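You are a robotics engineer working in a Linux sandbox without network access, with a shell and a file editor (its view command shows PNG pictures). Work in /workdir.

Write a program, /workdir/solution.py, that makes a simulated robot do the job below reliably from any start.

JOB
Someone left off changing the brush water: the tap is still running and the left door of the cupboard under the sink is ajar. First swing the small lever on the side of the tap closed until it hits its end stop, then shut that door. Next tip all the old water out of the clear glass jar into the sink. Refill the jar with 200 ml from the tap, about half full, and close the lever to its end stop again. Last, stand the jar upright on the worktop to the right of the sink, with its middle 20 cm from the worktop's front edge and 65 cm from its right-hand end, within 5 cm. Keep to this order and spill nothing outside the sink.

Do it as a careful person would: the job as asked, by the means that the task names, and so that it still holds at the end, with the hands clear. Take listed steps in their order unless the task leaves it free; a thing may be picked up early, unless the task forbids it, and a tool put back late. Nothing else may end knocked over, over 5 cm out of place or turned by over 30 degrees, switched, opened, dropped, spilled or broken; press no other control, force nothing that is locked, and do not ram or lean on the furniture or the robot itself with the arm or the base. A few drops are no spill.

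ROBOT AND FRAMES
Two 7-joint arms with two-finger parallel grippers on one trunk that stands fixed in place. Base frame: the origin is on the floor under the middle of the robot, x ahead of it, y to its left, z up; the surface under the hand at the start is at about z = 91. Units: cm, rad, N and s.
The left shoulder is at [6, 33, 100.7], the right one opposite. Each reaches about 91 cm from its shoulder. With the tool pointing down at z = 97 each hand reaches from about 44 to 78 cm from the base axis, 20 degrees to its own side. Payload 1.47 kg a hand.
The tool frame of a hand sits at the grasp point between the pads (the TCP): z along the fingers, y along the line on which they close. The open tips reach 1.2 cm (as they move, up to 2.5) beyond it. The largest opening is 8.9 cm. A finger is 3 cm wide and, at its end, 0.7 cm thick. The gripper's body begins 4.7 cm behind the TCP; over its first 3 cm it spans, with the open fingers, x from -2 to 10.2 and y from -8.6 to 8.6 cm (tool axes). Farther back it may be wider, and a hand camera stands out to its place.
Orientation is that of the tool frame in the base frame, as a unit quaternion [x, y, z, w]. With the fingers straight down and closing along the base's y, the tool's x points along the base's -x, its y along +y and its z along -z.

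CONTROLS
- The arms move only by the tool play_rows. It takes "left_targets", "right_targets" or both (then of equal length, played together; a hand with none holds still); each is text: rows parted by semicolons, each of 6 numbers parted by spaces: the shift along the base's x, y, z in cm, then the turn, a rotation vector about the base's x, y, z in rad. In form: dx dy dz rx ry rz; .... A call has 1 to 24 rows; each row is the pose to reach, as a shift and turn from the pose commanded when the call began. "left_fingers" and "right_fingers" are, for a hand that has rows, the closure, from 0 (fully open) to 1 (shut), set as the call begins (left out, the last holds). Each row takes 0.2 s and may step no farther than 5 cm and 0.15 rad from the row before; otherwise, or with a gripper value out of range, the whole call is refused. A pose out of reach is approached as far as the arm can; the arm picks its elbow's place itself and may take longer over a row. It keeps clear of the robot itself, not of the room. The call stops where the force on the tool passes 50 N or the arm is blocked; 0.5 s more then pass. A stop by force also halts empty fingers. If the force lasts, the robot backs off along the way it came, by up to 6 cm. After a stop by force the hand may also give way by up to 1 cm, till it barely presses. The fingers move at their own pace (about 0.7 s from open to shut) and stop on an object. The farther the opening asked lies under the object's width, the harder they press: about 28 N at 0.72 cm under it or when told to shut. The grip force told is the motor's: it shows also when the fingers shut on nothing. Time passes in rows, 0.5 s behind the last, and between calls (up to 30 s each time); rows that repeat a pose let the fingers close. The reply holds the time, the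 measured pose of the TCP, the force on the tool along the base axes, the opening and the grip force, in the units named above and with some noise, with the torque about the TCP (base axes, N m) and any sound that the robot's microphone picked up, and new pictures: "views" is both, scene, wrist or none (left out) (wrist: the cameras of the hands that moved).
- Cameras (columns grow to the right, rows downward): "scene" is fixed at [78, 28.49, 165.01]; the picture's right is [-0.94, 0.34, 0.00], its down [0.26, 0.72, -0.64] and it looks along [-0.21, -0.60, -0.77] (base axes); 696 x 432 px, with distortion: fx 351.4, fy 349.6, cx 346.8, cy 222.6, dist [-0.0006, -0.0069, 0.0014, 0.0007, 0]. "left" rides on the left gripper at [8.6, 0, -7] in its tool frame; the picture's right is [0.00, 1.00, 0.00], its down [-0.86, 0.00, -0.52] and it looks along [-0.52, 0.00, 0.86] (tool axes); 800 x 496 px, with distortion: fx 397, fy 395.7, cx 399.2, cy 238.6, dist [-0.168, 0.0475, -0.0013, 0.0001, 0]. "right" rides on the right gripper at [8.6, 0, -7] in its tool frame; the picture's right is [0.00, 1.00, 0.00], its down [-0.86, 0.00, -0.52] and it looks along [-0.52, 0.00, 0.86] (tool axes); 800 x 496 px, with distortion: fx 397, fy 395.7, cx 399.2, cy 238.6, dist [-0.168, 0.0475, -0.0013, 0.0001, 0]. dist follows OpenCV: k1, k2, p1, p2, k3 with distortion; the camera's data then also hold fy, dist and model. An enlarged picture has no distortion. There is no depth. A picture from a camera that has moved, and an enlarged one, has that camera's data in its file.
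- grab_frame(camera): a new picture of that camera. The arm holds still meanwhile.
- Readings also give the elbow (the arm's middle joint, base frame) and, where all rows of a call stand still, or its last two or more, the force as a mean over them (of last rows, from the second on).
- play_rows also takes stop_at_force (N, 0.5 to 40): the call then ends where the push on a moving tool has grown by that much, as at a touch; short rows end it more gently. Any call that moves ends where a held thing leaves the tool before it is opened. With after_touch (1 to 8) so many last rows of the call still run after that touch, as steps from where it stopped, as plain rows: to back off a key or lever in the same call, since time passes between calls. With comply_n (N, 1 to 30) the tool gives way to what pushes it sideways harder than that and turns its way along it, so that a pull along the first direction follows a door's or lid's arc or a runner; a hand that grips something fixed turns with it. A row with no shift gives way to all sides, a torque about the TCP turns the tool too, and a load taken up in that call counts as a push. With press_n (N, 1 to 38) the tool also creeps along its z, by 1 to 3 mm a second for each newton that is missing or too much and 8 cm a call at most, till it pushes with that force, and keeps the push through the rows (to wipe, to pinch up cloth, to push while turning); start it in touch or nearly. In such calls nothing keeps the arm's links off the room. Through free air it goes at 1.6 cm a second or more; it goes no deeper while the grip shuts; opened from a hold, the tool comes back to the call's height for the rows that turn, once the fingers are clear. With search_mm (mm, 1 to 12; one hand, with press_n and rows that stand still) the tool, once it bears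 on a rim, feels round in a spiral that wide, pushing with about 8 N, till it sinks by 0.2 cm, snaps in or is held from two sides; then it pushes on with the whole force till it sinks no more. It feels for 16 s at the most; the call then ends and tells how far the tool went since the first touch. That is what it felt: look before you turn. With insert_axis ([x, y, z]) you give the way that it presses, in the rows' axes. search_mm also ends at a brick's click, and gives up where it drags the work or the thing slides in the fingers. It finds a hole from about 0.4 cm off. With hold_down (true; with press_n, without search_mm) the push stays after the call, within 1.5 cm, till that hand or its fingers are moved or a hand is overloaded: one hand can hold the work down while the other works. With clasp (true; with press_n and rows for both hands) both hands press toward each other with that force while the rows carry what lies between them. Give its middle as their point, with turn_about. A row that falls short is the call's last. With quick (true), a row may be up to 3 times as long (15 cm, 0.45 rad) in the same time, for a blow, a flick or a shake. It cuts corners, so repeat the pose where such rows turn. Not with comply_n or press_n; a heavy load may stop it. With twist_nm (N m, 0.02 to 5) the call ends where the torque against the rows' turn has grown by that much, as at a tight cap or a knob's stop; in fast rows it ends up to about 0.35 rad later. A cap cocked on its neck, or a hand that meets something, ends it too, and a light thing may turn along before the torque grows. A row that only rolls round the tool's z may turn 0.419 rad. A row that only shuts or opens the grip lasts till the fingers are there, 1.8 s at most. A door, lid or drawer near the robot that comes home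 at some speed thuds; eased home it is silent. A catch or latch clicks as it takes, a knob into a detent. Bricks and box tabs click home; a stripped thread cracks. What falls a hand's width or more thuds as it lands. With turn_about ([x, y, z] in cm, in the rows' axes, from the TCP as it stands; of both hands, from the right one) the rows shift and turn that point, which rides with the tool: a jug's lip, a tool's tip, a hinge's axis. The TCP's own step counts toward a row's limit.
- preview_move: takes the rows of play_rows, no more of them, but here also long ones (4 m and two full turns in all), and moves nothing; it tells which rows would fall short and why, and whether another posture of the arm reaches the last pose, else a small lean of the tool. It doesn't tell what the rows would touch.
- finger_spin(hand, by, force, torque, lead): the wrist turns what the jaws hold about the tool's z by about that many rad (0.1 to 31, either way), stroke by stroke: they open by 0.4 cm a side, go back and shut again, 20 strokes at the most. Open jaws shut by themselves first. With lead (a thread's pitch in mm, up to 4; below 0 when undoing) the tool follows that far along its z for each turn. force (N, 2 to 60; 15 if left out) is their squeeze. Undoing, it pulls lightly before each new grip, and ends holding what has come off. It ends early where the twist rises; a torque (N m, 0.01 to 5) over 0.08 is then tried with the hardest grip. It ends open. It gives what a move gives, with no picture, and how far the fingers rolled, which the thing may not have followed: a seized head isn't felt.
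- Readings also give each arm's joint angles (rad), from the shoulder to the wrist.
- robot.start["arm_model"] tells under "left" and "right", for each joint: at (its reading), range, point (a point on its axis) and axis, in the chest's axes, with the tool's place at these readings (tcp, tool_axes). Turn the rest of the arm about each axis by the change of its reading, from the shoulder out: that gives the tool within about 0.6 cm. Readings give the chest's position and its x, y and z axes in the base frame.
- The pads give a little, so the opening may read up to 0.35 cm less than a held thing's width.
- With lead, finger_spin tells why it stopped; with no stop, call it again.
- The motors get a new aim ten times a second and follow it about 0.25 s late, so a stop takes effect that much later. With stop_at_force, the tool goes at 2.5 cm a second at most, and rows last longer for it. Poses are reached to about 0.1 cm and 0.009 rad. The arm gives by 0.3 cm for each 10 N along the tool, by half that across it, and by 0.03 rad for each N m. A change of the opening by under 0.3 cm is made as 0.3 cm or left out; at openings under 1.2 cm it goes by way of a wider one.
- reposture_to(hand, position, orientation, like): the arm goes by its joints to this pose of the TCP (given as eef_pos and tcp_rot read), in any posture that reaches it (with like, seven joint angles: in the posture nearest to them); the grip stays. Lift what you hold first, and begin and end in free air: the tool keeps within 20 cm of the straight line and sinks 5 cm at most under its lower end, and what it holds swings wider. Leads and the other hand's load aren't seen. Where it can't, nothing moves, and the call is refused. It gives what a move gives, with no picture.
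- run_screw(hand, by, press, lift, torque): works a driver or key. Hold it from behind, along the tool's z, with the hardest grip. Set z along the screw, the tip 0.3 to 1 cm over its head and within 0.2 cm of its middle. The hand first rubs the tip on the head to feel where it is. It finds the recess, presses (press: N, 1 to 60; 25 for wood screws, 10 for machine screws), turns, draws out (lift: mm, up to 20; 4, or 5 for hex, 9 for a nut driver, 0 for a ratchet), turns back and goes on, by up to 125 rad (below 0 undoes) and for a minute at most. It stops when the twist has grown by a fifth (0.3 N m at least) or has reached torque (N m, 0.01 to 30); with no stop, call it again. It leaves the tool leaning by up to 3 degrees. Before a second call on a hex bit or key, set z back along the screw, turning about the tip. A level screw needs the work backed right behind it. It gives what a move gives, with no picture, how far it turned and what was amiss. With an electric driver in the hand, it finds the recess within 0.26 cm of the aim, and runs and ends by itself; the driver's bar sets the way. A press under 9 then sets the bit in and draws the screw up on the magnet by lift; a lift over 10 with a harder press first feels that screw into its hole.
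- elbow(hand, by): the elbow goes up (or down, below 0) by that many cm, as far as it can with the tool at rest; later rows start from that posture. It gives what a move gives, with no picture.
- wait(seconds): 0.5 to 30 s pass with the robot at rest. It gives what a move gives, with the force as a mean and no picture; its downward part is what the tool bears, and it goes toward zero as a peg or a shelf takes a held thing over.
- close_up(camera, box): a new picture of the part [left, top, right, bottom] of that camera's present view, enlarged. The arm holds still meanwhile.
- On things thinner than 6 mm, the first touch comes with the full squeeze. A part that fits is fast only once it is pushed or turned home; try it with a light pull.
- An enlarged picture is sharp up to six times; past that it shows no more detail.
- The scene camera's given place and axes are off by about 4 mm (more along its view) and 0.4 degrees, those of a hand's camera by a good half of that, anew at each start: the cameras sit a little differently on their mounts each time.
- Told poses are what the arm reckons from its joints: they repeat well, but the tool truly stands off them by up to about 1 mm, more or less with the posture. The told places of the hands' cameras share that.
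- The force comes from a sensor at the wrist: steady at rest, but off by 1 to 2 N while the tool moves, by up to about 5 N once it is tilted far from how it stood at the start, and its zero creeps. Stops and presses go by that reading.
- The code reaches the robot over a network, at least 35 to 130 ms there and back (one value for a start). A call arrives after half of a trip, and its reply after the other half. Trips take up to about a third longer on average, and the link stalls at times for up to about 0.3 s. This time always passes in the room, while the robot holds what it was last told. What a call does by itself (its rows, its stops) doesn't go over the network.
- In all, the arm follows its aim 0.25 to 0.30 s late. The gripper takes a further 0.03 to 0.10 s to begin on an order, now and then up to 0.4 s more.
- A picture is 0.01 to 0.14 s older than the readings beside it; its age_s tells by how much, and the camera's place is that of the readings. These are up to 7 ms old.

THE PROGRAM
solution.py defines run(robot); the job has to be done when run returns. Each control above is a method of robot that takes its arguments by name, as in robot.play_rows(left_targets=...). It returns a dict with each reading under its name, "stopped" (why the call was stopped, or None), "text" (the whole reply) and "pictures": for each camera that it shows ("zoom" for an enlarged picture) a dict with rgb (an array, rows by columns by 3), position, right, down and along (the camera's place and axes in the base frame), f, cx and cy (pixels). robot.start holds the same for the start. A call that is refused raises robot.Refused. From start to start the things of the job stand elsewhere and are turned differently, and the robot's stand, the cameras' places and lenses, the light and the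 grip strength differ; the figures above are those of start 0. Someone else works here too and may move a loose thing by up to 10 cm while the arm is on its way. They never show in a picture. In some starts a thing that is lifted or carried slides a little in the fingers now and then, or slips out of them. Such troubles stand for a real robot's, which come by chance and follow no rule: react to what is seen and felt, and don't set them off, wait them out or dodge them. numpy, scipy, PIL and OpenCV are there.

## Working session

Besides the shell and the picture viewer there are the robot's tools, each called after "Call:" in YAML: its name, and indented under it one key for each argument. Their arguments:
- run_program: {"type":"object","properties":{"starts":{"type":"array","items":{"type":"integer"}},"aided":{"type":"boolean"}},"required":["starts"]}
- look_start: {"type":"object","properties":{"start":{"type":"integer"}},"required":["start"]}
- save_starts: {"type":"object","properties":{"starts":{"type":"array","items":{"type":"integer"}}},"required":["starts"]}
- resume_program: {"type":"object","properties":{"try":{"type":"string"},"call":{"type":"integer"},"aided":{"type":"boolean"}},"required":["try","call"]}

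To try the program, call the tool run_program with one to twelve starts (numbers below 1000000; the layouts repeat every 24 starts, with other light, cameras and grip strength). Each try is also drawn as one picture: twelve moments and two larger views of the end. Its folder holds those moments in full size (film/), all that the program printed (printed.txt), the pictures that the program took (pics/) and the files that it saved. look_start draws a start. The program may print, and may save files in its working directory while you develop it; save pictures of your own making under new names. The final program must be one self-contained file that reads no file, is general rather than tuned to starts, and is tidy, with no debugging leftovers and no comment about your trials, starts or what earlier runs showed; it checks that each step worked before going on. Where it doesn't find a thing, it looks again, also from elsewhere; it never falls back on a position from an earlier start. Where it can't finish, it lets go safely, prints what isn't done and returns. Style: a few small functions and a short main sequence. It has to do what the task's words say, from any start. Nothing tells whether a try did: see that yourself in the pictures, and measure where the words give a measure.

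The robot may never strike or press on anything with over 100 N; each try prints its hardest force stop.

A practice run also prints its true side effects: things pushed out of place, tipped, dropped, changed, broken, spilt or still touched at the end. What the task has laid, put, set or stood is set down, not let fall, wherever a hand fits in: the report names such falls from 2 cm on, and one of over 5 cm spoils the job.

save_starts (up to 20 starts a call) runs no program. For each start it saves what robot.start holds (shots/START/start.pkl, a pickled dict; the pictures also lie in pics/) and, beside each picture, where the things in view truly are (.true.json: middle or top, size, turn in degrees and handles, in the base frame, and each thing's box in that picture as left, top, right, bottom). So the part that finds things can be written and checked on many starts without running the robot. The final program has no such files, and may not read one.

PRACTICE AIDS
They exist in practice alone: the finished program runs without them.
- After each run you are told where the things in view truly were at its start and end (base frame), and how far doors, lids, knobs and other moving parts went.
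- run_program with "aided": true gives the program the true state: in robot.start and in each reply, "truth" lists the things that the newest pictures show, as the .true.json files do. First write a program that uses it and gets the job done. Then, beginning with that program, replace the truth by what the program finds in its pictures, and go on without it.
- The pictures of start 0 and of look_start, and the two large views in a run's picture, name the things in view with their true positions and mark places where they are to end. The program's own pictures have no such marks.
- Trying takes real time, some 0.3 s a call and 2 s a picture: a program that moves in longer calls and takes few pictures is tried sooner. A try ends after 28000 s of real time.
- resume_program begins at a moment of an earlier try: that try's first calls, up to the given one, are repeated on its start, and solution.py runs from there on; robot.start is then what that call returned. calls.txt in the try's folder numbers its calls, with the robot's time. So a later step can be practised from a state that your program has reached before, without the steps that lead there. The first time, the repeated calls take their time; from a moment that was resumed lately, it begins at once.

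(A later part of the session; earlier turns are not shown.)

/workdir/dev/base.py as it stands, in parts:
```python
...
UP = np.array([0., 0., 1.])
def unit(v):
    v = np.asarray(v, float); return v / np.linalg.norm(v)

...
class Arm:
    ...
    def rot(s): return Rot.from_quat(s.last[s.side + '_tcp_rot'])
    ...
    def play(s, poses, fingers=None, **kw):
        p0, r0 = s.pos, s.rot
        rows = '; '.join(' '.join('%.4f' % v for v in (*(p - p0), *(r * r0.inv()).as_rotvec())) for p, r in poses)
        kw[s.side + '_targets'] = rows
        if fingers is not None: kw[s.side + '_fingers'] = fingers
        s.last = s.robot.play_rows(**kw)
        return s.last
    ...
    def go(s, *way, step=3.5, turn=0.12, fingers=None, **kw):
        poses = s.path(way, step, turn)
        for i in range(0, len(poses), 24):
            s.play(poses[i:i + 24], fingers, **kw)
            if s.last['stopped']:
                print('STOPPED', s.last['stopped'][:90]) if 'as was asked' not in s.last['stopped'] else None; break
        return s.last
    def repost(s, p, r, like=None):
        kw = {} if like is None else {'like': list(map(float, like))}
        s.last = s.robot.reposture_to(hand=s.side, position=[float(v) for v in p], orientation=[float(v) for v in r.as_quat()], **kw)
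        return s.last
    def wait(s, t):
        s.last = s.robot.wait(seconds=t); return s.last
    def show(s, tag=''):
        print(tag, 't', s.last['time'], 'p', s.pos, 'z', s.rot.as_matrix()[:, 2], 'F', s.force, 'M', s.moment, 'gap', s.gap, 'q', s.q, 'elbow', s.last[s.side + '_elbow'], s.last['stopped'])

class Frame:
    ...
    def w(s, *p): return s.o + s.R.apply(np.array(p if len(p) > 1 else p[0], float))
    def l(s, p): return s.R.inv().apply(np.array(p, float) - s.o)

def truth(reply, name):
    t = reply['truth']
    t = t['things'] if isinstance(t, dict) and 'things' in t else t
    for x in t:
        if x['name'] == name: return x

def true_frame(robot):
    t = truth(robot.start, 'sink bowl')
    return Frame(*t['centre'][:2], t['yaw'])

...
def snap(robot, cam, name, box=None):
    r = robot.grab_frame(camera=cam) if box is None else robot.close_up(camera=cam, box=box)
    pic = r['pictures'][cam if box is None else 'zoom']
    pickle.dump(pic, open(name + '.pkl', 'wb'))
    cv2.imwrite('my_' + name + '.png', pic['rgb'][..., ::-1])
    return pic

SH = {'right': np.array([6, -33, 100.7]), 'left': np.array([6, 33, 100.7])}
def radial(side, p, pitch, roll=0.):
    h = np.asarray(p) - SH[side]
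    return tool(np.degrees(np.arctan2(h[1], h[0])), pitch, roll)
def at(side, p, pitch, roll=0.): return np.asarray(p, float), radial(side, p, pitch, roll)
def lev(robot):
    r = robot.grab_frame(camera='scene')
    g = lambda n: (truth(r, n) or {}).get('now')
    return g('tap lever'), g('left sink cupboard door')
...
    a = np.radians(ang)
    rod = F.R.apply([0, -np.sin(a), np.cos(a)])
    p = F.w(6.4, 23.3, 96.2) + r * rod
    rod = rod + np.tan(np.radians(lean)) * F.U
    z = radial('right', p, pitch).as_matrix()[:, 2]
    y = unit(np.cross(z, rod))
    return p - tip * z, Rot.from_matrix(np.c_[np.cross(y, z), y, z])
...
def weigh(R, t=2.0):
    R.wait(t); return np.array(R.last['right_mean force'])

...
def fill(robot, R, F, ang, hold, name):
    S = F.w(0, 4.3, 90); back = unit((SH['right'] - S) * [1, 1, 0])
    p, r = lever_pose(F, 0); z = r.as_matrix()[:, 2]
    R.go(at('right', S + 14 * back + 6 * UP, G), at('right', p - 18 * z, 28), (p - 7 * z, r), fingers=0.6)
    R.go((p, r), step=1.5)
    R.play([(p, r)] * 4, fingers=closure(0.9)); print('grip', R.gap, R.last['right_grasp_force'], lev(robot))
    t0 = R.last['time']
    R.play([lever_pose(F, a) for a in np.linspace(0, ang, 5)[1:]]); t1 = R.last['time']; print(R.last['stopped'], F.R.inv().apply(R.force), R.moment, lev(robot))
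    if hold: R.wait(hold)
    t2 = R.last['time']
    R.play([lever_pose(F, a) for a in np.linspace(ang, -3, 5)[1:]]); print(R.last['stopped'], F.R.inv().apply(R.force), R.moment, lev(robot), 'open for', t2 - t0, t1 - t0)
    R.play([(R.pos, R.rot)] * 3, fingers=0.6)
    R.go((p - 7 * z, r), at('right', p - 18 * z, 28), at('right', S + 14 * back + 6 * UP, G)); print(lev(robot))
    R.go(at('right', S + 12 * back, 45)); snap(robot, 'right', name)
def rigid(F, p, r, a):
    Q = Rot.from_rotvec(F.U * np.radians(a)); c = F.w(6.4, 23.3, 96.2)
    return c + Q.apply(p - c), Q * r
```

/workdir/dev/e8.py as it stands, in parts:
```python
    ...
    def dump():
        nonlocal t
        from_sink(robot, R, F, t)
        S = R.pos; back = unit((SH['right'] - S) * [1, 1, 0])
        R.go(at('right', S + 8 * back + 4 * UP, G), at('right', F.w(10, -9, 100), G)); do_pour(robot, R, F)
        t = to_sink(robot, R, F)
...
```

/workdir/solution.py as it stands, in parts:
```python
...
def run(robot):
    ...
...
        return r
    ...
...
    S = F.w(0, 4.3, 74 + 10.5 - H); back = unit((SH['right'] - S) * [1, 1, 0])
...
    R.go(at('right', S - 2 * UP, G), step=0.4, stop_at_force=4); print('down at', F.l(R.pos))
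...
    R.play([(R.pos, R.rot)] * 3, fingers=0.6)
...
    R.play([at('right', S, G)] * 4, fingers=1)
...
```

Call:
resume_program:
  try: "runs/007_start1"
  call: 85
  aided: true

```text
start 1: the program ran to its end; ended at 241 s after 142 calls; force stops 0; side effects: none; picture: runs/012_start1/film.png
truly, at the start (base frame, cm): tap lever middle [92.2, -51.1, 97.7], turned to 40.0 degrees (shut 0.0, open 40.0); left sink cupboard door middle [72.4, 8.5, 44.3], turned to 20.0 degrees (shut 0.0, open 94.0); rinse jar middle [34.6, -54.0, 96.2], turned -53.0 degrees; sink bowl middle [80.8, -31.3, 75.2], turned -135.0 degrees; right worktop top [32.8, -78.4, 91.0], turned -135.0 degrees; mug middle [22.6, -65.1, 95.7], turned -135.0 degrees; kitchen roll middle [64.4, -74.3, 102.5], turned 135.0 degrees
truly, at the end (base frame, cm): tap lever middle [93.1, -52.0, 98.2], turned to 0.0 degrees (shut 0.0, open 40.0); left sink cupboard door middle [76.9, 2.7, 44.3], turned to -0.0 degrees (shut 0.0, open 94.0); rinse jar middle [83.8, -34.4, 79.2], turned -17.0 degrees; sink bowl middle [80.8, -31.3, 75.2], turned -135.0 degrees; right worktop top [32.8, -78.4, 91.0], turned -135.0 degrees; tap spout middle [91.8, -42.3, 118.2], turned to 0.0 degrees (shut 0.0, open 60.0); plug middle [110.3, -33.9, 92.6], turned -135.0 degrees; kitchen roll middle [64.4, -74.3, 102.5], turned 135.0 degrees
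truly, parts that move: tap lever turns from 0 (shut) to 40 (open) degrees: 40 at the start, -0 to 40 on the way, 0 at the end; left sink cupboard door turns from 0 (shut) to 94 (open) degrees: 20 at the start, -0 to 20 on the way, -0 at the end; tap spout turns from 0 (shut) to 60 (open) degrees: 0 at the start, 0 to 0 on the way, 0 at the end
0 [0. 0.] 23.4 -0.0 20.6 20.6 3.6 0.1 0.1 [ 2.12 -2.26  0.5 ] [2.33 1.48 0.5 ] [0.71 0.42 0.5 ] [ 0.04  0.11 -0.01] stopped in row 7 (right hand): the force on the to
1 [0. 0.] 13.4 0.1 21.3 21.4 4.2 0.1 0.1 [2.05 0.78 0.  ] [3.89 1.77 0.2 ] [-0.07  1.77 -0.1 ] [-0.12  0.46  0.05] stopped in row 9 (right hand): the force on the to
2 [ 0.02 -0.13] 23.3 0.1 22.0 22.1 3.8 0.1 0.1 [2.55 1.56 0.  ] [2.83 2.26 1.5 ] [1.13 0.71 0.  ] [0.08 0.19 0.13] stopped in row 7 (right hand): the force on the to
3 [-0.32  0.05] 14.1 0.0 22.6 22.6 5.0 -0.0 0.0 [ 2.97  1.56 -0.5 ] [ 7.78 -0.14  0.6 ] [10.61 -1.84 -0.1 ] [ 0.04  0.66 -0.  ] 
4 [0.28 0.08] 23.9 0.1 21.9 22.1 3.4 -0.0 -0.0 [-3.54  0.99  0.  ] [-6.86  4.31  0.  ] [-0.42 -1.56  0.  ] [-0.22  0.05  0.1 ] stopped in row 7 (right hand): the force on the to
5 [ 0.08 -0.09] 13.1 0.1 22.0 22.1 4.0 0.0 0.0 [ 0.57  2.69 -0.1 ] [0.   3.96 0.3 ] [ 0.35  0.49 -0.3 ] [-0.1   0.37  0.09] stopped in row 9 (right hand): the force on the to
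6 [ 0.36 -0.3 ] 23.8 -0.0 20.6 20.7 3.1 0.1 0.1 [-1.77 -1.06 -0.2 ] [-1.63  1.34  0.6 ] [ 0.42 -0.85  2.3 ] [-0.05 -0.01  0.16] stopped in row 7 (right hand): the force on the to
7 [ 0.28 -0.07] 11.5 0.2 20.8 20.9 3.5 0.1 0.0 [-2.9   1.63  0.  ] [-2.47  2.05  0.  ] [-2.19  1.48  1.  ] [-0.19  0.16  0.07] stopped in row 8 (right hand): the force on the to
8 [ 0.12 -0.03] 24.0 -0.0 21.2 21.2 4.2 0.1 0.1 [ 1.7  -0.99  1.2 ] [2.62 0.49 3.1 ] [1.2  0.07 1.7 ] [-0.    0.12  0.1 ] stopped in row 7 (right hand): the force on the to
9 [-0.21 -0.09] 14.5 0.0 22.5 22.5 6.1 -0.0 0.0 [3.75 0.64 0.  ] [5.8  1.27 1.5 ] [ 9.33 -3.68 -3.  ] [ 0.02  0.67 -0.13] 
[ 0.18  1.06 -0.83  1.22 -0.29 -0.42  0.81] [33.5, -31.88, 111.99]
```

```bash
cd /workdir; ls dev runs
cat > dev/e10.py <<'E'
def run(robot):
    F = true_frame(robot)
    R, L = Arm(robot, 'right'), Arm(robot, 'left')
    meta = {'frame': (*F.o[:2], F.yaw)}
    def shot(cam, name):
        r = robot.grab_frame(camera=cam); pic = r['pictures'][cam]; A = R if cam == 'right' else L
        meta[name] = dict(file=None, truth=r.get('truth'), pos=A.pos, quat=A.rot.as_quat())
        pickle.dump({k: v for k, v in pic.items() if k != 'rgb'}, open(name + '.cam', 'wb')); cv2.imwrite('my_' + name + '.png', pic['rgb'][..., ::-1])
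        pickle.dump(meta, open('meta.pkl', 'wb'))
        return r
    def jar(r):
        t = truth(r, 'rinse jar')
        return t and (F.l(t['centre']), t['tilt'])
    az = lambda r: np.radians(r.as_euler('ZYZ', degrees=True)[0])
    p, r = at('right', F.w(35, -22, 122), 55)
    R.repost(p, r, like=[az(r), -1., 0, 2.4, 0, 1., 0]); print('jar0', jar(shot('right', 'survey')))
    R.go(at('right', F.w(15, -15, 122), 50)); shot('right', 'sink')
    p0, r0 = lever_pose(F, 0); fwd = unit((p0 - SH['right']) * [1, 1, 0])
    view = at('right', p0 - 15 * fwd + 0.5 * UP, 18)
    R.go(at('right', p0 - 22 * fwd + 6 * UP, 30), view, fingers=0.6); shot('right', 'lever40')
    p, r = lever_pose(F, 40); z = r.as_matrix()[:, 2]
    R.go((p - 5 * z, r)); R.go((p, r), step=1.5, stop_at_force=6)
    R.play([(p, r)] * 5, fingers=1); R.show('grip')
    R.go(*[lever_pose(F, a) for a in range(36, 3, -4)])
    R.play([lever_pose(F, a) for a in np.arange(3, -8, -0.7)], stop_at_force=10); R.show('shut'); print(F.l(R.pos) - F.l(p0), lev(robot))
    R.play([(R.pos, R.rot)] * 3, fingers=0.6)
    R.go((p0 - 5 * z, r0), view); shot('right', 'lever0'); print(lev(robot))
    R.go(at('right', p0 - 22 * fwd + 6 * UP, 30), at('right', F.w(35, -22, 122), 55), fingers=0.6)
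    # door
    dv = at('left', F.w(-22, -55, 100), 50)
    L.repost(*dv, like=[-az(dv[1]), -.2, 0, 2.3, 0, .5, 0]); shot('left', 'door20')
    def door(a):
        a = np.radians(a); d, n = np.array([np.cos(a), -np.sin(a), 0]), np.array([np.sin(a), np.cos(a), 0])
        tip = F.w(np.array([-42.5, -27.6, 68]) + 28 * d - 1.0 * n)
        r = radial('left', tip, 25)
        return tip - 2.5 * r.as_matrix()[:, 2], r
    L.go(door(35), door(25), fingers=1.0)
    L.go(*[door(a) for a in (20, 15, 10, 5, 0, -4)], step=1, stop_at_force=6); print('door', F.l(L.pos), L.last['stopped'], lev(robot))
    L.go(door(30), dv); shot('left', 'door0')
    R.go(at('right', F.w(70, -26, 124), 30), fingers=0); shot('right', 'end')
    R.go(at('right', F.w(38, -18, 122), 55)); rr = shot('right', 'survey2'); print('jar1', jar(rr))
    for k in range(3):
        J = np.array(truth(rr, 'rinse jar')['centre']); J[2] = 101.5 - H
        R.go(at('right', J + 7 * UP, G)); rr = shot('right', 'hover%d' % k); print('jar2', jar(rr))
        if np.linalg.norm(J[:2] - truth(rr, 'rinse jar')['centre'][:2]) < 0.2: break
    R.go(at('right', J, G), step=1, stop_at_force=5); print('jar3', jar(shot('right', 'around')), R.last['stopped']); w0 = weigh(R, 1)
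    R.play([at('right', J, G)] * 4, fingers=1)
    R.go(at('right', J + 2 * UP, G), step=1); meta['w_old'] = w0[2] - weigh(R, 1)[2]
    def inhand(name):
        t = truth(shot('right', name), 'rinse jar'); print(name, R.gap, R.last['right_grasp_force'], t and (R.rot.inv().apply(t['centre'] - R.pos), t['tilt']))
    inhand('held0')
    P = F.w(5, -5, 101.2)
    R.go(at('right', F.w(17, -10, 101.2), G), at('right', P, G), step=2); inhand('held1')
    r0_ = radial('right', P, G); ax = unit((P - SH['right']) * [1, 1, 0])
    pose = lambda a: (P + UP * np.interp(a, [70, 115], [0, 5]), Rot.from_rotvec(-ax * np.radians(a)) * r0_)
    R.go(pose(35)); R.go(pose(70), pose(115), turn=0.06); R.wait(3); inhand('tipped')
    R.go(pose(70), pose(0)); inhand('held2')
    S = F.w(0, 4.3, 74 + 10.5 - H); back = unit((SH['right'] - S) * [1, 1, 0])
    R.go(at('right', S + 8 * back + 4 * UP, G), at('right', S + 1.5 * UP, G), step=2.5); inhand('held3'); w1 = weigh(R, 1)
    R.go(at('right', S - 2 * UP, G), step=0.4, stop_at_force=4); print('down at', F.l(R.pos))
    R.play([(R.pos, R.rot)] * 4, fingers=0); meta['w_empty'] = weigh(R, 1)[2] - w1[2]; shot('right', 'empty')
    R.go(at('right', R.pos + 7 * UP, G)); rr = shot('right', 'hover_empty'); print('jar4', jar(rr))
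    mid = at('right', S + 14 * back + 14 * UP, G)
    R.go(mid, at('right', p0 - 20 * fwd + 2 * UP, 30), view, (p0 - 5 * r0.as_matrix()[:, 2], r0), (p0, r0), fingers=0.6)
    R.play([(p0, r0)] * 5, fingers=1)
    R.play([rigid(F, p0, r0, a) for a in (5.5, 11, 16.5, 22)]); t0 = R.last['time']; a1 = lev(robot)[0]
    R.wait(3.6); t1 = R.last['time']
    R.play([rigid(F, p0, r0, a) for a in (16.5, 11, 5.5, 1.5)]); t2 = R.last['time']
    R.play([rigid(F, p0, r0, a) for a in np.arange(1, -6, -0.7)], stop_at_force=10); meta['fill'] = (a1, t1 - t0, t2 - t1); print('fill', meta['fill'], R.last['stopped'] is not None)
    R.play([(R.pos, R.rot)] * 3, fingers=0.6)
    R.go((p0 - 5 * z, r0), view); shot('right', 'lever0b'); print(lev(robot))
    R.go(at('right', p0 - 20 * fwd + 2 * UP, 30), mid, fingers=0); R.go(at('right', S + 7 * UP, G)); rr = shot('right', 'hover_full'); print('jar5', jar(rr))
    S = np.array(truth(rr, 'rinse jar')['centre']); S[2] = 84.5 - H
    R.go(at('right', S + 7 * UP, G)); R.go(at('right', S, G), step=1, stop_at_force=5); w0 = weigh(R, 1); shot('right', 'full')
    R.play([at('right', S, G)] * 4, fingers=1)
    R.go(at('right', S + 1.5 * UP, G), step=1); meta['w_full'] = w0[2] - weigh(R, 1)[2]; inhand('held4')
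    T = F.w(40, -11.4, 101.5 - H)
    R.go(at('right', S + 8 * back + 3 * UP, G), at('right', F.w(11, -6, 101.2), G), step=2); inhand('held5')
    R.go(at('right', T + 1.5 * UP, G), step=2); inhand('held6'); w1 = weigh(R, 1)
    R.go(at('right', T - 2 * UP, G), step=0.4, stop_at_force=4)
    R.play([(R.pos, R.rot)] * 4, fingers=0); meta['w_end'] = weigh(R, 1)[2] - w1[2]; shot('right', 'placed')
    R.go(at('right', T + 7 * UP, G)); print('jar6', jar(shot('right', 'hover_end')))
    print({k: np.round(v, 2) for k, v in meta.items() if k[:2] == 'w_'})
E
cat dev/base.py dev/e10.py > solution.py
```

```text
dev:
base.py
e1.py
e2.py
e3.py
e4.py
e5.py
e6.py
e7.py
e8.py
e9.py
kin.py
vis.py

runs:
003_start0
004_start1
005_start1
006_start1
007_start1
008_start1
009_start1
010_start1
011_start1
012_start1
```

Call:
run_program:
  starts: [16,2]
  aided: true

```text
start 16: the program ran to its end; ended at 142 s after 88 calls; force stops 0; side effects: none; picture: runs/013_start16/film.png
truly, at the start (base frame, cm): tap lever middle [85.1, -58.2, 97.7], turned to 40.0 degrees (shut 0.0, open 40.0); left sink cupboard door middle [65.3, 1.5, 44.3], turned to 20.0 degrees (shut 0.0, open 94.0); rinse jar middle [27.6, -51.8, 96.2], turned -52.0 degrees; sink bowl middle [73.7, -38.4, 75.2], turned -135.0 degrees; right worktop top [25.7, -85.5, 91.0], turned -135.0 degrees
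truly, at the end (base frame, cm): tap lever middle [86.0, -59.1, 98.2], turned to -0.0 degrees (shut 0.0, open 40.0); left sink cupboard door middle [69.8, -4.4, 44.3], turned to -0.0 degrees (shut 0.0, open 94.0); rinse jar middle [37.3, -58.6, 96.2], turned -46.0 degrees; sink bowl middle [73.7, -38.4, 75.2], turned -135.0 degrees; right worktop top [25.7, -85.5, 91.0], turned -135.0 degrees; mug middle [15.6, -72.1, 95.7], turned -135.0 degrees; kitchen roll middle [57.3, -81.3, 102.5], turned 135.0 degrees; top drawer middle [17.3, -84.9, 78.7], slid to 0.0 (shut 0.0, open 47.5)
truly, parts that move: tap lever turns from 0 (shut) to 40 (open) degrees: 40 at the start, -0 to 40 on the way, -0 at the end; left sink cupboard door turns from 0 (shut) to 94 (open) degrees: 20 at the start, -0 to 20 on the way, -0 at the end; tap spout turns from 0 (shut) to 60 (open) degrees: 0 at the start, 0 to 0 on the way, 0 at the end; right sink cupboard door turns from 0 (shut) to 94 (open) degrees: 0 at the start, 0 to 0 on the way, 0 at the end; kettle lid turns from 0 (shut) to 82 (open) degrees: -0 at the start, -0 to -0 on the way, -0 at the end; kettle switch turns from 0 (shut) to 14 (open) degrees: 0 at the start, 0 to 0 on the way, 0 at the end; top drawer slides from 0 (shut) to 475 (open) mm: 0 at the start, 0 to 0 on the way, 0 at the end
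jar0 (array([ 42.07, -23.12,  96.2 ]), 0)
grip t 16.1 p [ 80.8  -55.17 103.3 ] z [ 0.85 -0.26 -0.46] F [ 2.2 -0.8 -0.6] M [ 0.05 -0.13  0.07] gap 1.18 q [-0.28  0.58 -0.01  1.63 -0.03 -0.15 -0.52] elbow [25.69, -38.8, 122.3] None
shut t 20.4 p [ 84.27 -58.86 105.26] z [ 0.83 -0.28 -0.48] F [-0.3  2.  -1.8] M [-0.03 -0.02 -0.16] gap 1.18 q [-0.24  0.72 -0.07  1.33  0.26  0.03 -0.14] elbow [28.42, -39.01, 119.3] stopped in row 6 (right hand): the force on the tool changed by as much as was asked; the commanded pose now lies on the row's line, as far along as the tool got
[ 0.08 -0.33 -0.15] (-0.0, 20.0)
(-0.0, 20.0)
door [-14.16 -30.56  69.04] stopped in row 17 (left hand): the force on the tool changed by as much as was asked; the commanded pose now lies on the row's line, as far along as the tool got (-0.0, -0.0)
jar1 (array([ 42.07, -23.12,  96.2 ]), 0)
jar2 (array([ 42.07, -23.12,  96.2 ]), 0)
jar3 (array([ 42.07, -23.12,  96.2 ]), 0) None
held0 7.52 28.4 (array([-1.7 ,  0.02,  2.46]), 0)
held1 7.52 27.8 (array([-1.7 ,  0.07,  2.39]), 0)
tipped 7.52 27.3 (array([-1.8 , -0.03,  2.47]), 115)
held2 7.52 27.4 (array([-1.75,  0.18,  2.4 ]), 0)
held3 7.45 25.6 (array([-1.88,  0.2 ,  2.6 ]), 1)
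down at [-0.06  4.33 82.54]
jar4 (array([ 0.07,  4.45, 79.2 ]), 0)
fill (20.6, 4.200000000000003, 1.5) True
(-0.0, -0.0)
jar5 (array([ 0.07,  4.45, 79.2 ]), 0)
held4 7.49 27.6 (array([-1.7 ,  0.14,  2.38]), 0)
held5 7.49 28.0 (array([-1.76,  0.12,  2.44]), 1)
held6 7.49 28.1 (array([-1.76,  0.07,  2.44]), 0)
jar6 (array([ 40.02, -11.46,  96.2 ]), 0)
{'w_old': np.float64(4.07), 'w_empty': np.float64(1.46), 'w_full': np.float64(3.93), 'w_end': np.float64(3.2)}

start 2: the program ran to its end; ended at 150 s after 88 calls; force stops 0; side effects: none; picture: runs/013_start2/film.png
truly, at the start (base frame, cm): tap lever middle [92.2, -51.1, 97.7], turned to 40.0 degrees (shut 0.0, open 40.0); left sink cupboard door middle [72.4, 8.5, 44.3], turned to 20.0 degrees (shut 0.0, open 94.0); rinse jar middle [49.8, -55.4, 96.2], turned 178.0 degrees; sink bowl middle [80.8, -31.3, 75.2], turned -135.0 degrees; right worktop top [32.8, -78.4, 91.0], turned -135.0 degrees; mug middle [22.6, -65.1, 95.7], turned -135.0 degrees
truly, at the end (base frame, cm): tap lever middle [93.1, -52.0, 98.2], turned to 0.0 degrees (shut 0.0, open 40.0); left sink cupboard door middle [76.9, 2.7, 44.3], turned to -0.0 degrees (shut 0.0, open 94.0); rinse jar middle [44.5, -51.6, 96.2], turned 180.0 degrees; sink bowl middle [80.8, -31.3, 75.2], turned -135.0 degrees; right worktop top [32.8, -78.4, 91.0], turned -135.0 degrees; mug middle [22.6, -65.1, 95.7], turned -135.0 degrees; kitchen roll middle [64.4, -74.3, 102.5], turned 135.0 degrees; mug middle [12.7, -75.0, 95.7], turned -155.0 degrees; top drawer middle [24.3, -77.9, 78.7], slid to 0.0 (shut 0.0, open 47.5)
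truly, parts that move: tap lever turns from 0 (shut) to 40 (open) degrees: 40 at the start, 0 to 40 on the way, 0 at the end; left sink cupboard door turns from 0 (shut) to 94 (open) degrees: 20 at the start, -0 to 20 on the way, -0 at the end; tap spout turns from 0 (shut) to 60 (open) degrees: 0 at the start, 0 to 0 on the way, -0 at the end; right sink cupboard door turns from 0 (shut) to 94 (open) degrees: 0 at the start, 0 to 0 on the way, 0 at the end; kettle lid turns from 0 (shut) to 82 (open) degrees: -0 at the start, -0 to -0 on the way, -0 at the end; kettle switch turns from 0 (shut) to 14 (open) degrees: 0 at the start, 0 to 0 on the way, 0 at the end; top drawer slides from 0 (shut) to 475 (open) mm: 0 at the start, 0 to 0 on the way, 0 at the end
jar0 (array([38.96, -4.88, 96.2 ]), 0)
grip t 16.6 p [ 87.74 -48.24 103.52] z [ 0.87 -0.16 -0.47] F [ 1.2 -1.5  0.7] M [-0.06 -0.23 -0.04] gap 1.15 q [-0.23  0.77  0.04  1.31 -0.21 -0.01 -0.47] elbow [29.49, -38.29, 118.21] None
shut t 20.9 p [ 91.34 -52.01 105.44] z [ 0.86 -0.2  -0.47] F [-2.  -0.6  1.5] M [-0.05 -0.16 -0.06] gap 1.15 q [-0.19  0.97 -0.06  0.9   0.1   0.2   0.01] elbow [32.6, -38.3, 113.01] stopped in row 6 (right hand): the force on the tool changed by as much as was asked; the commanded pose now lies on the row's line, as far along as the tool got
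[ 0.18 -0.23  0.03] (0.1, 20.0)
(0.1, 20.0)
door [-13.88 -30.48  69.05] stopped in row 17 (left hand): the force on the tool changed by as much as was asked; the commanded pose now lies on the row's line, as far along as the tool got (0.1, -0.0)
jar1 (array([38.96, -4.88, 96.2 ]), 0)
jar2 (array([38.96, -4.88, 96.2 ]), 0)
jar3 (array([38.96, -4.88, 96.2 ]), 0) None
held0 7.36 28.3 (array([-1.68,  0.08,  2.46]), 0)
held1 7.33 27.4 (array([-1.74,  0.05,  2.38]), 0)
tipped 7.33 27.6 (array([-1.72, -0.02,  2.42]), 115)
held2 7.33 27.1 (array([-1.67,  0.02,  2.48]), 0)
held3 7.33 27.8 (array([-1.74,  0.06,  2.42]), 0)
down at [-0.06  4.38 82.22]
jar4 (array([-0.07,  4.45, 79.2 ]), 0)
fill (None, 4.400000000000006, 1.5) True
(0.0, -0.0)
jar5 (array([-0.07,  4.45, 79.2 ]), 0)
held4 7.33 28.4 (array([-1.73,  0.04,  2.35]), 0)
held5 7.33 27.8 (array([-1.77,  0.02,  2.41]), 0)
held6 7.33 28.2 (array([-1.72, -0.  ,  2.47]), 0)
jar6 (array([ 40.02, -11.31,  96.2 ]), 0)
{'w_old': np.float64(4.3), 'w_empty': np.float64(2.28), 'w_full': np.float64(4.18), 'w_end': np.float64(3.78)}
```

```bash
cd /workdir && cat dev/base.py
```

```text
import pickle
import numpy as np, cv2
from scipy.spatial.transform import Rotation as Rot, Slerp
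np.set_printoptions(precision=2, suppress=True, linewidth=160)
UP = np.array([0., 0., 1.])

def unit(v):
    v = np.asarray(v, float); return v / np.linalg.norm(v)

def tool(azimuth, pitch, roll=0.):
    """degrees; camera on top at roll 0"""
    return Rot.from_euler('ZYZ', [azimuth, 90 + pitch, 180 + roll], degrees=True)

class Arm:
    def __init__(s, robot, side):
        s.robot, s.side, s.last = robot, side, robot.start
    @property
    def pos(s): return np.array(s.last[s.side + '_eef_pos'], float)
    @property
    def rot(s): return Rot.from_quat(s.last[s.side + '_tcp_rot'])
    @property
    def force(s): return np.array(s.last[s.side + '_force'], float)
    @property
    def moment(s): return np.array(s.last[s.side + '_moment'], float)
    @property
    def gap(s): return s.last[s.side + '_finger_gap']
    @property
    def q(s): return np.array(s.last[s.side + '_joint angles'])
    def play(s, poses, fingers=None, **kw):
        p0, r0 = s.pos, s.rot
        rows = '; '.join(' '.join('%.4f' % v for v in (*(p - p0), *(r * r0.inv()).as_rotvec())) for p, r in poses)
        kw[s.side + '_targets'] = rows
        if fingers is not None: kw[s.side + '_fingers'] = fingers
        s.last = s.robot.play_rows(**kw)
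        return s.last
    def path(s, way, step=3.5, turn=0.12):
        out = []; p0, r0 = s.pos, s.rot
        for p, r in way:
            p = np.asarray(p, float); rv = (r * r0.inv()).as_rotvec()
            n = max(1, int(np.ceil(max(np.linalg.norm(p - p0) / step, np.linalg.norm(rv) / turn))))
            out += [(p0 + (p - p0) * k / n, Rot.from_rotvec(rv * k / n) * r0) for k in range(1, n + 1)]
            p0, r0 = p, r
        return out
    def go(s, *way, step=3.5, turn=0.12, fingers=None, **kw):
        poses = s.path(way, step, turn)
        for i in range(0, len(poses), 24):
            s.play(poses[i:i + 24], fingers, **kw)
            if s.last['stopped']:
                print('STOPPED', s.last['stopped'][:90]) if 'as was asked' not in s.last['stopped'] else None; break
        return s.last
    def repost(s, p, r, like=None):
        kw = {} if like is None else {'like': list(map(float, like))}
        s.last = s.robot.reposture_to(hand=s.side, position=[float(v) for v in p], orientation=[float(v) for v in r.as_quat()], **kw)
        return s.last
    def wait(s, t):
        s.last = s.robot.wait(seconds=t); return s.last
    def show(s, tag=''):
        print(tag, 't', s.last['time'], 'p', s.pos, 'z', s.rot.as_matrix()[:, 2], 'F', s.force, 'M', s.moment, 'gap', s.gap, 'q', s.q, 'elbow', s.last[s.side + '_elbow'], s.last['stopped'])

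class Frame:
    def __init__(s, x, y, yaw):
        s.o = np.array([x, y, 0.]); s.yaw = yaw
        s.R = Rot.from_euler('z', yaw, degrees=True)
        s.U, s.V = s.R.apply([1, 0, 0]), s.R.apply([0, 1, 0])
    def w(s, *p): return s.o + s.R.apply(np.array(p if len(p) > 1 else p[0], float))
    def l(s, p): return s.R.inv().apply(np.array(p, float) - s.o)

def truth(reply, name):
    t = reply['truth']
    t = t['things'] if isinstance(t, dict) and 'things' in t else t
    for x in t:
        if x['name'] == name: return x

def true_frame(robot):
    t = truth(robot.start, 'sink bowl')
    return Frame(*t['centre'][:2], t['yaw'])

SAVED = {}
def snap(robot, cam, name, box=None):
    r = robot.grab_frame(camera=cam) if box is None else robot.close_up(camera=cam, box=box)
    pic = r['pictures'][cam if box is None else 'zoom']
    pickle.dump(pic, open(name + '.pkl', 'wb'))
    cv2.imwrite('my_' + name + '.png', pic['rgb'][..., ::-1])
    return pic

SH = {'right': np.array([6, -33, 100.7]), 'left': np.array([6, 33, 100.7])}
def radial(side, p, pitch, roll=0.):
    h = np.asarray(p) - SH[side]
    return tool(np.degrees(np.arctan2(h[1], h[0])), pitch, roll)
def at(side, p, pitch, roll=0.): return np.asarray(p, float), radial(side, p, pitch, roll)
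def lev(robot):
    r = robot.grab_frame(camera='scene')
    g = lambda n: (truth(r, n) or {}).get('now')
    return g('tap lever'), g('left sink cupboard door')
def lever_pose(F, ang, r=8.6, pitch=28, tip=1.3, lean=3.7):
    a = np.radians(ang)
    rod = F.R.apply([0, -np.sin(a), np.cos(a)])
    p = F.w(6.4, 23.3, 96.2) + r * rod
    rod = rod + np.tan(np.radians(lean)) * F.U
    z = radial('right', p, pitch).as_matrix()[:, 2]
    y = unit(np.cross(z, rod))
    return p - tip * z, Rot.from_matrix(np.c_[np.cross(y, z), y, z])
def closure(gap): return 1 - gap / 8.9
def weigh(R, t=2.0):
    R.wait(t); return np.array(R.last['right_mean force'])

def pour_pose(lip, gamma, h, alpha, beta):
    """jar tilted by alpha toward beta (0: away from the hand, >0: tool +y side), its lowest rim point at lip"""
    g_, a, b = np.radians([gamma, alpha, beta])
    j, e1, e2 = np.array([np.cos(g_), 0, -np.sin(g_)]), np.array([np.sin(g_), 0, np.cos(g_)]), np.array([0, 1., 0])
    out = e1 * np.cos(b) + e2 * np.sin(b)
    g = -j * np.cos(a) + out * np.sin(a)
    pitch, roll = np.degrees(np.arcsin(g[2])), np.degrees(np.arctan2(g[1], -g[0]))
    p = np.array(lip, float)
    for _ in range(3):
        r = radial('right', p, pitch, roll)
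        p = lip - r.apply(h * j + 3.85 * out)
    return p, r

G, H = 55, 2.3
def do_pour(robot, R, F, pics=False):
    P = F.w(5, -5, 100)
    R.go(at('right', F.w(10, -9, 104), G), at('right', P, G), step=2)
    r0 = radial('right', P, G); ax = unit((P - SH['right']) * [1, 1, 0])
    pose = lambda a: (P + UP * np.interp(a, [70, 115], [0, 6]), Rot.from_rotvec(-ax * np.radians(a)) * r0)
    for a in (45, 65, 80, 95, 115):
        R.go(pose(a), turn=0.1 if a < 50 else 0.05)
        if pics and a > 50: snap(robot, 'right', 'p%d' % a); snap(robot, 'scene', 'p%d_s' % a)
    R.wait(2)
    if pics: snap(robot, 'right', 'pend')
    R.go(pose(70), pose(0))
def to_sink(robot, R, F):
    S = F.w(0, 4.3, 74 + 10.5 - H); back = unit((SH['right'] - S) * [1, 1, 0])
    R.go(at('right', S + 8 * back + 4 * UP, G), at('right', S + 1.5 * UP, G), step=2.5)
    w1 = weigh(R)
    R.go(at('right', S - 2 * UP, G), step=0.4, stop_at_force=4); print('down at', F.l(R.pos))
    R.play([(R.pos, R.rot)] * 4, fingers=0); w = w1 - weigh(R); print('put weight', w)
    R.go(at('right', R.pos + 7 * UP, G))
    t = truth(robot.grab_frame(camera='right'), 'rinse jar'); print(F.l(t['centre']), t['tilt'])
    return t
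def from_sink(robot, R, F, t):
    S = np.array(t['centre']); S[2] = t['foot_top_z'][1] - H
    R.go(at('right', S + 7 * UP, G), fingers=0)
    R.go(at('right', S, G), step=1.5); w0 = weigh(R)
    R.play([at('right', S, G)] * 4, fingers=1)
    R.go(at('right', S + 1.5 * UP, G)); print('lift weight', weigh(R) - w0)
def fill(robot, R, F, ang, hold, name):
    S = F.w(0, 4.3, 90); back = unit((SH['right'] - S) * [1, 1, 0])
    p, r = lever_pose(F, 0); z = r.as_matrix()[:, 2]
    R.go(at('right', S + 14 * back + 6 * UP, G), at('right', p - 18 * z, 28), (p - 7 * z, r), fingers=0.6)
    R.go((p, r), step=1.5)
    R.play([(p, r)] * 4, fingers=closure(0.9)); print('grip', R.gap, R.last['right_grasp_force'], lev(robot))
    t0 = R.last['time']
    R.play([lever_pose(F, a) for a in np.linspace(0, ang, 5)[1:]]); t1 = R.last['time']; print(R.last['stopped'], F.R.inv().apply(R.force), R.moment, lev(robot))
    if hold: R.wait(hold)
    t2 = R.last['time']
    R.play([lever_pose(F, a) for a in np.linspace(ang, -3, 5)[1:]]); print(R.last['stopped'], F.R.inv().apply(R.force), R.moment, lev(robot), 'open for', t2 - t0, t1 - t0)
    R.play([(R.pos, R.rot)] * 3, fingers=0.6)
    R.go((p - 7 * z, r), at('right', p - 18 * z, 28), at('right', S + 14 * back + 6 * UP, G)); print(lev(robot))
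    R.go(at('right', S + 12 * back, 45)); snap(robot, 'right', name)
def rigid(F, p, r, a):
    Q = Rot.from_rotvec(F.U * np.radians(a)); c = F.w(6.4, 23.3, 96.2)
    return c + Q.apply(p - c), Q * r
```

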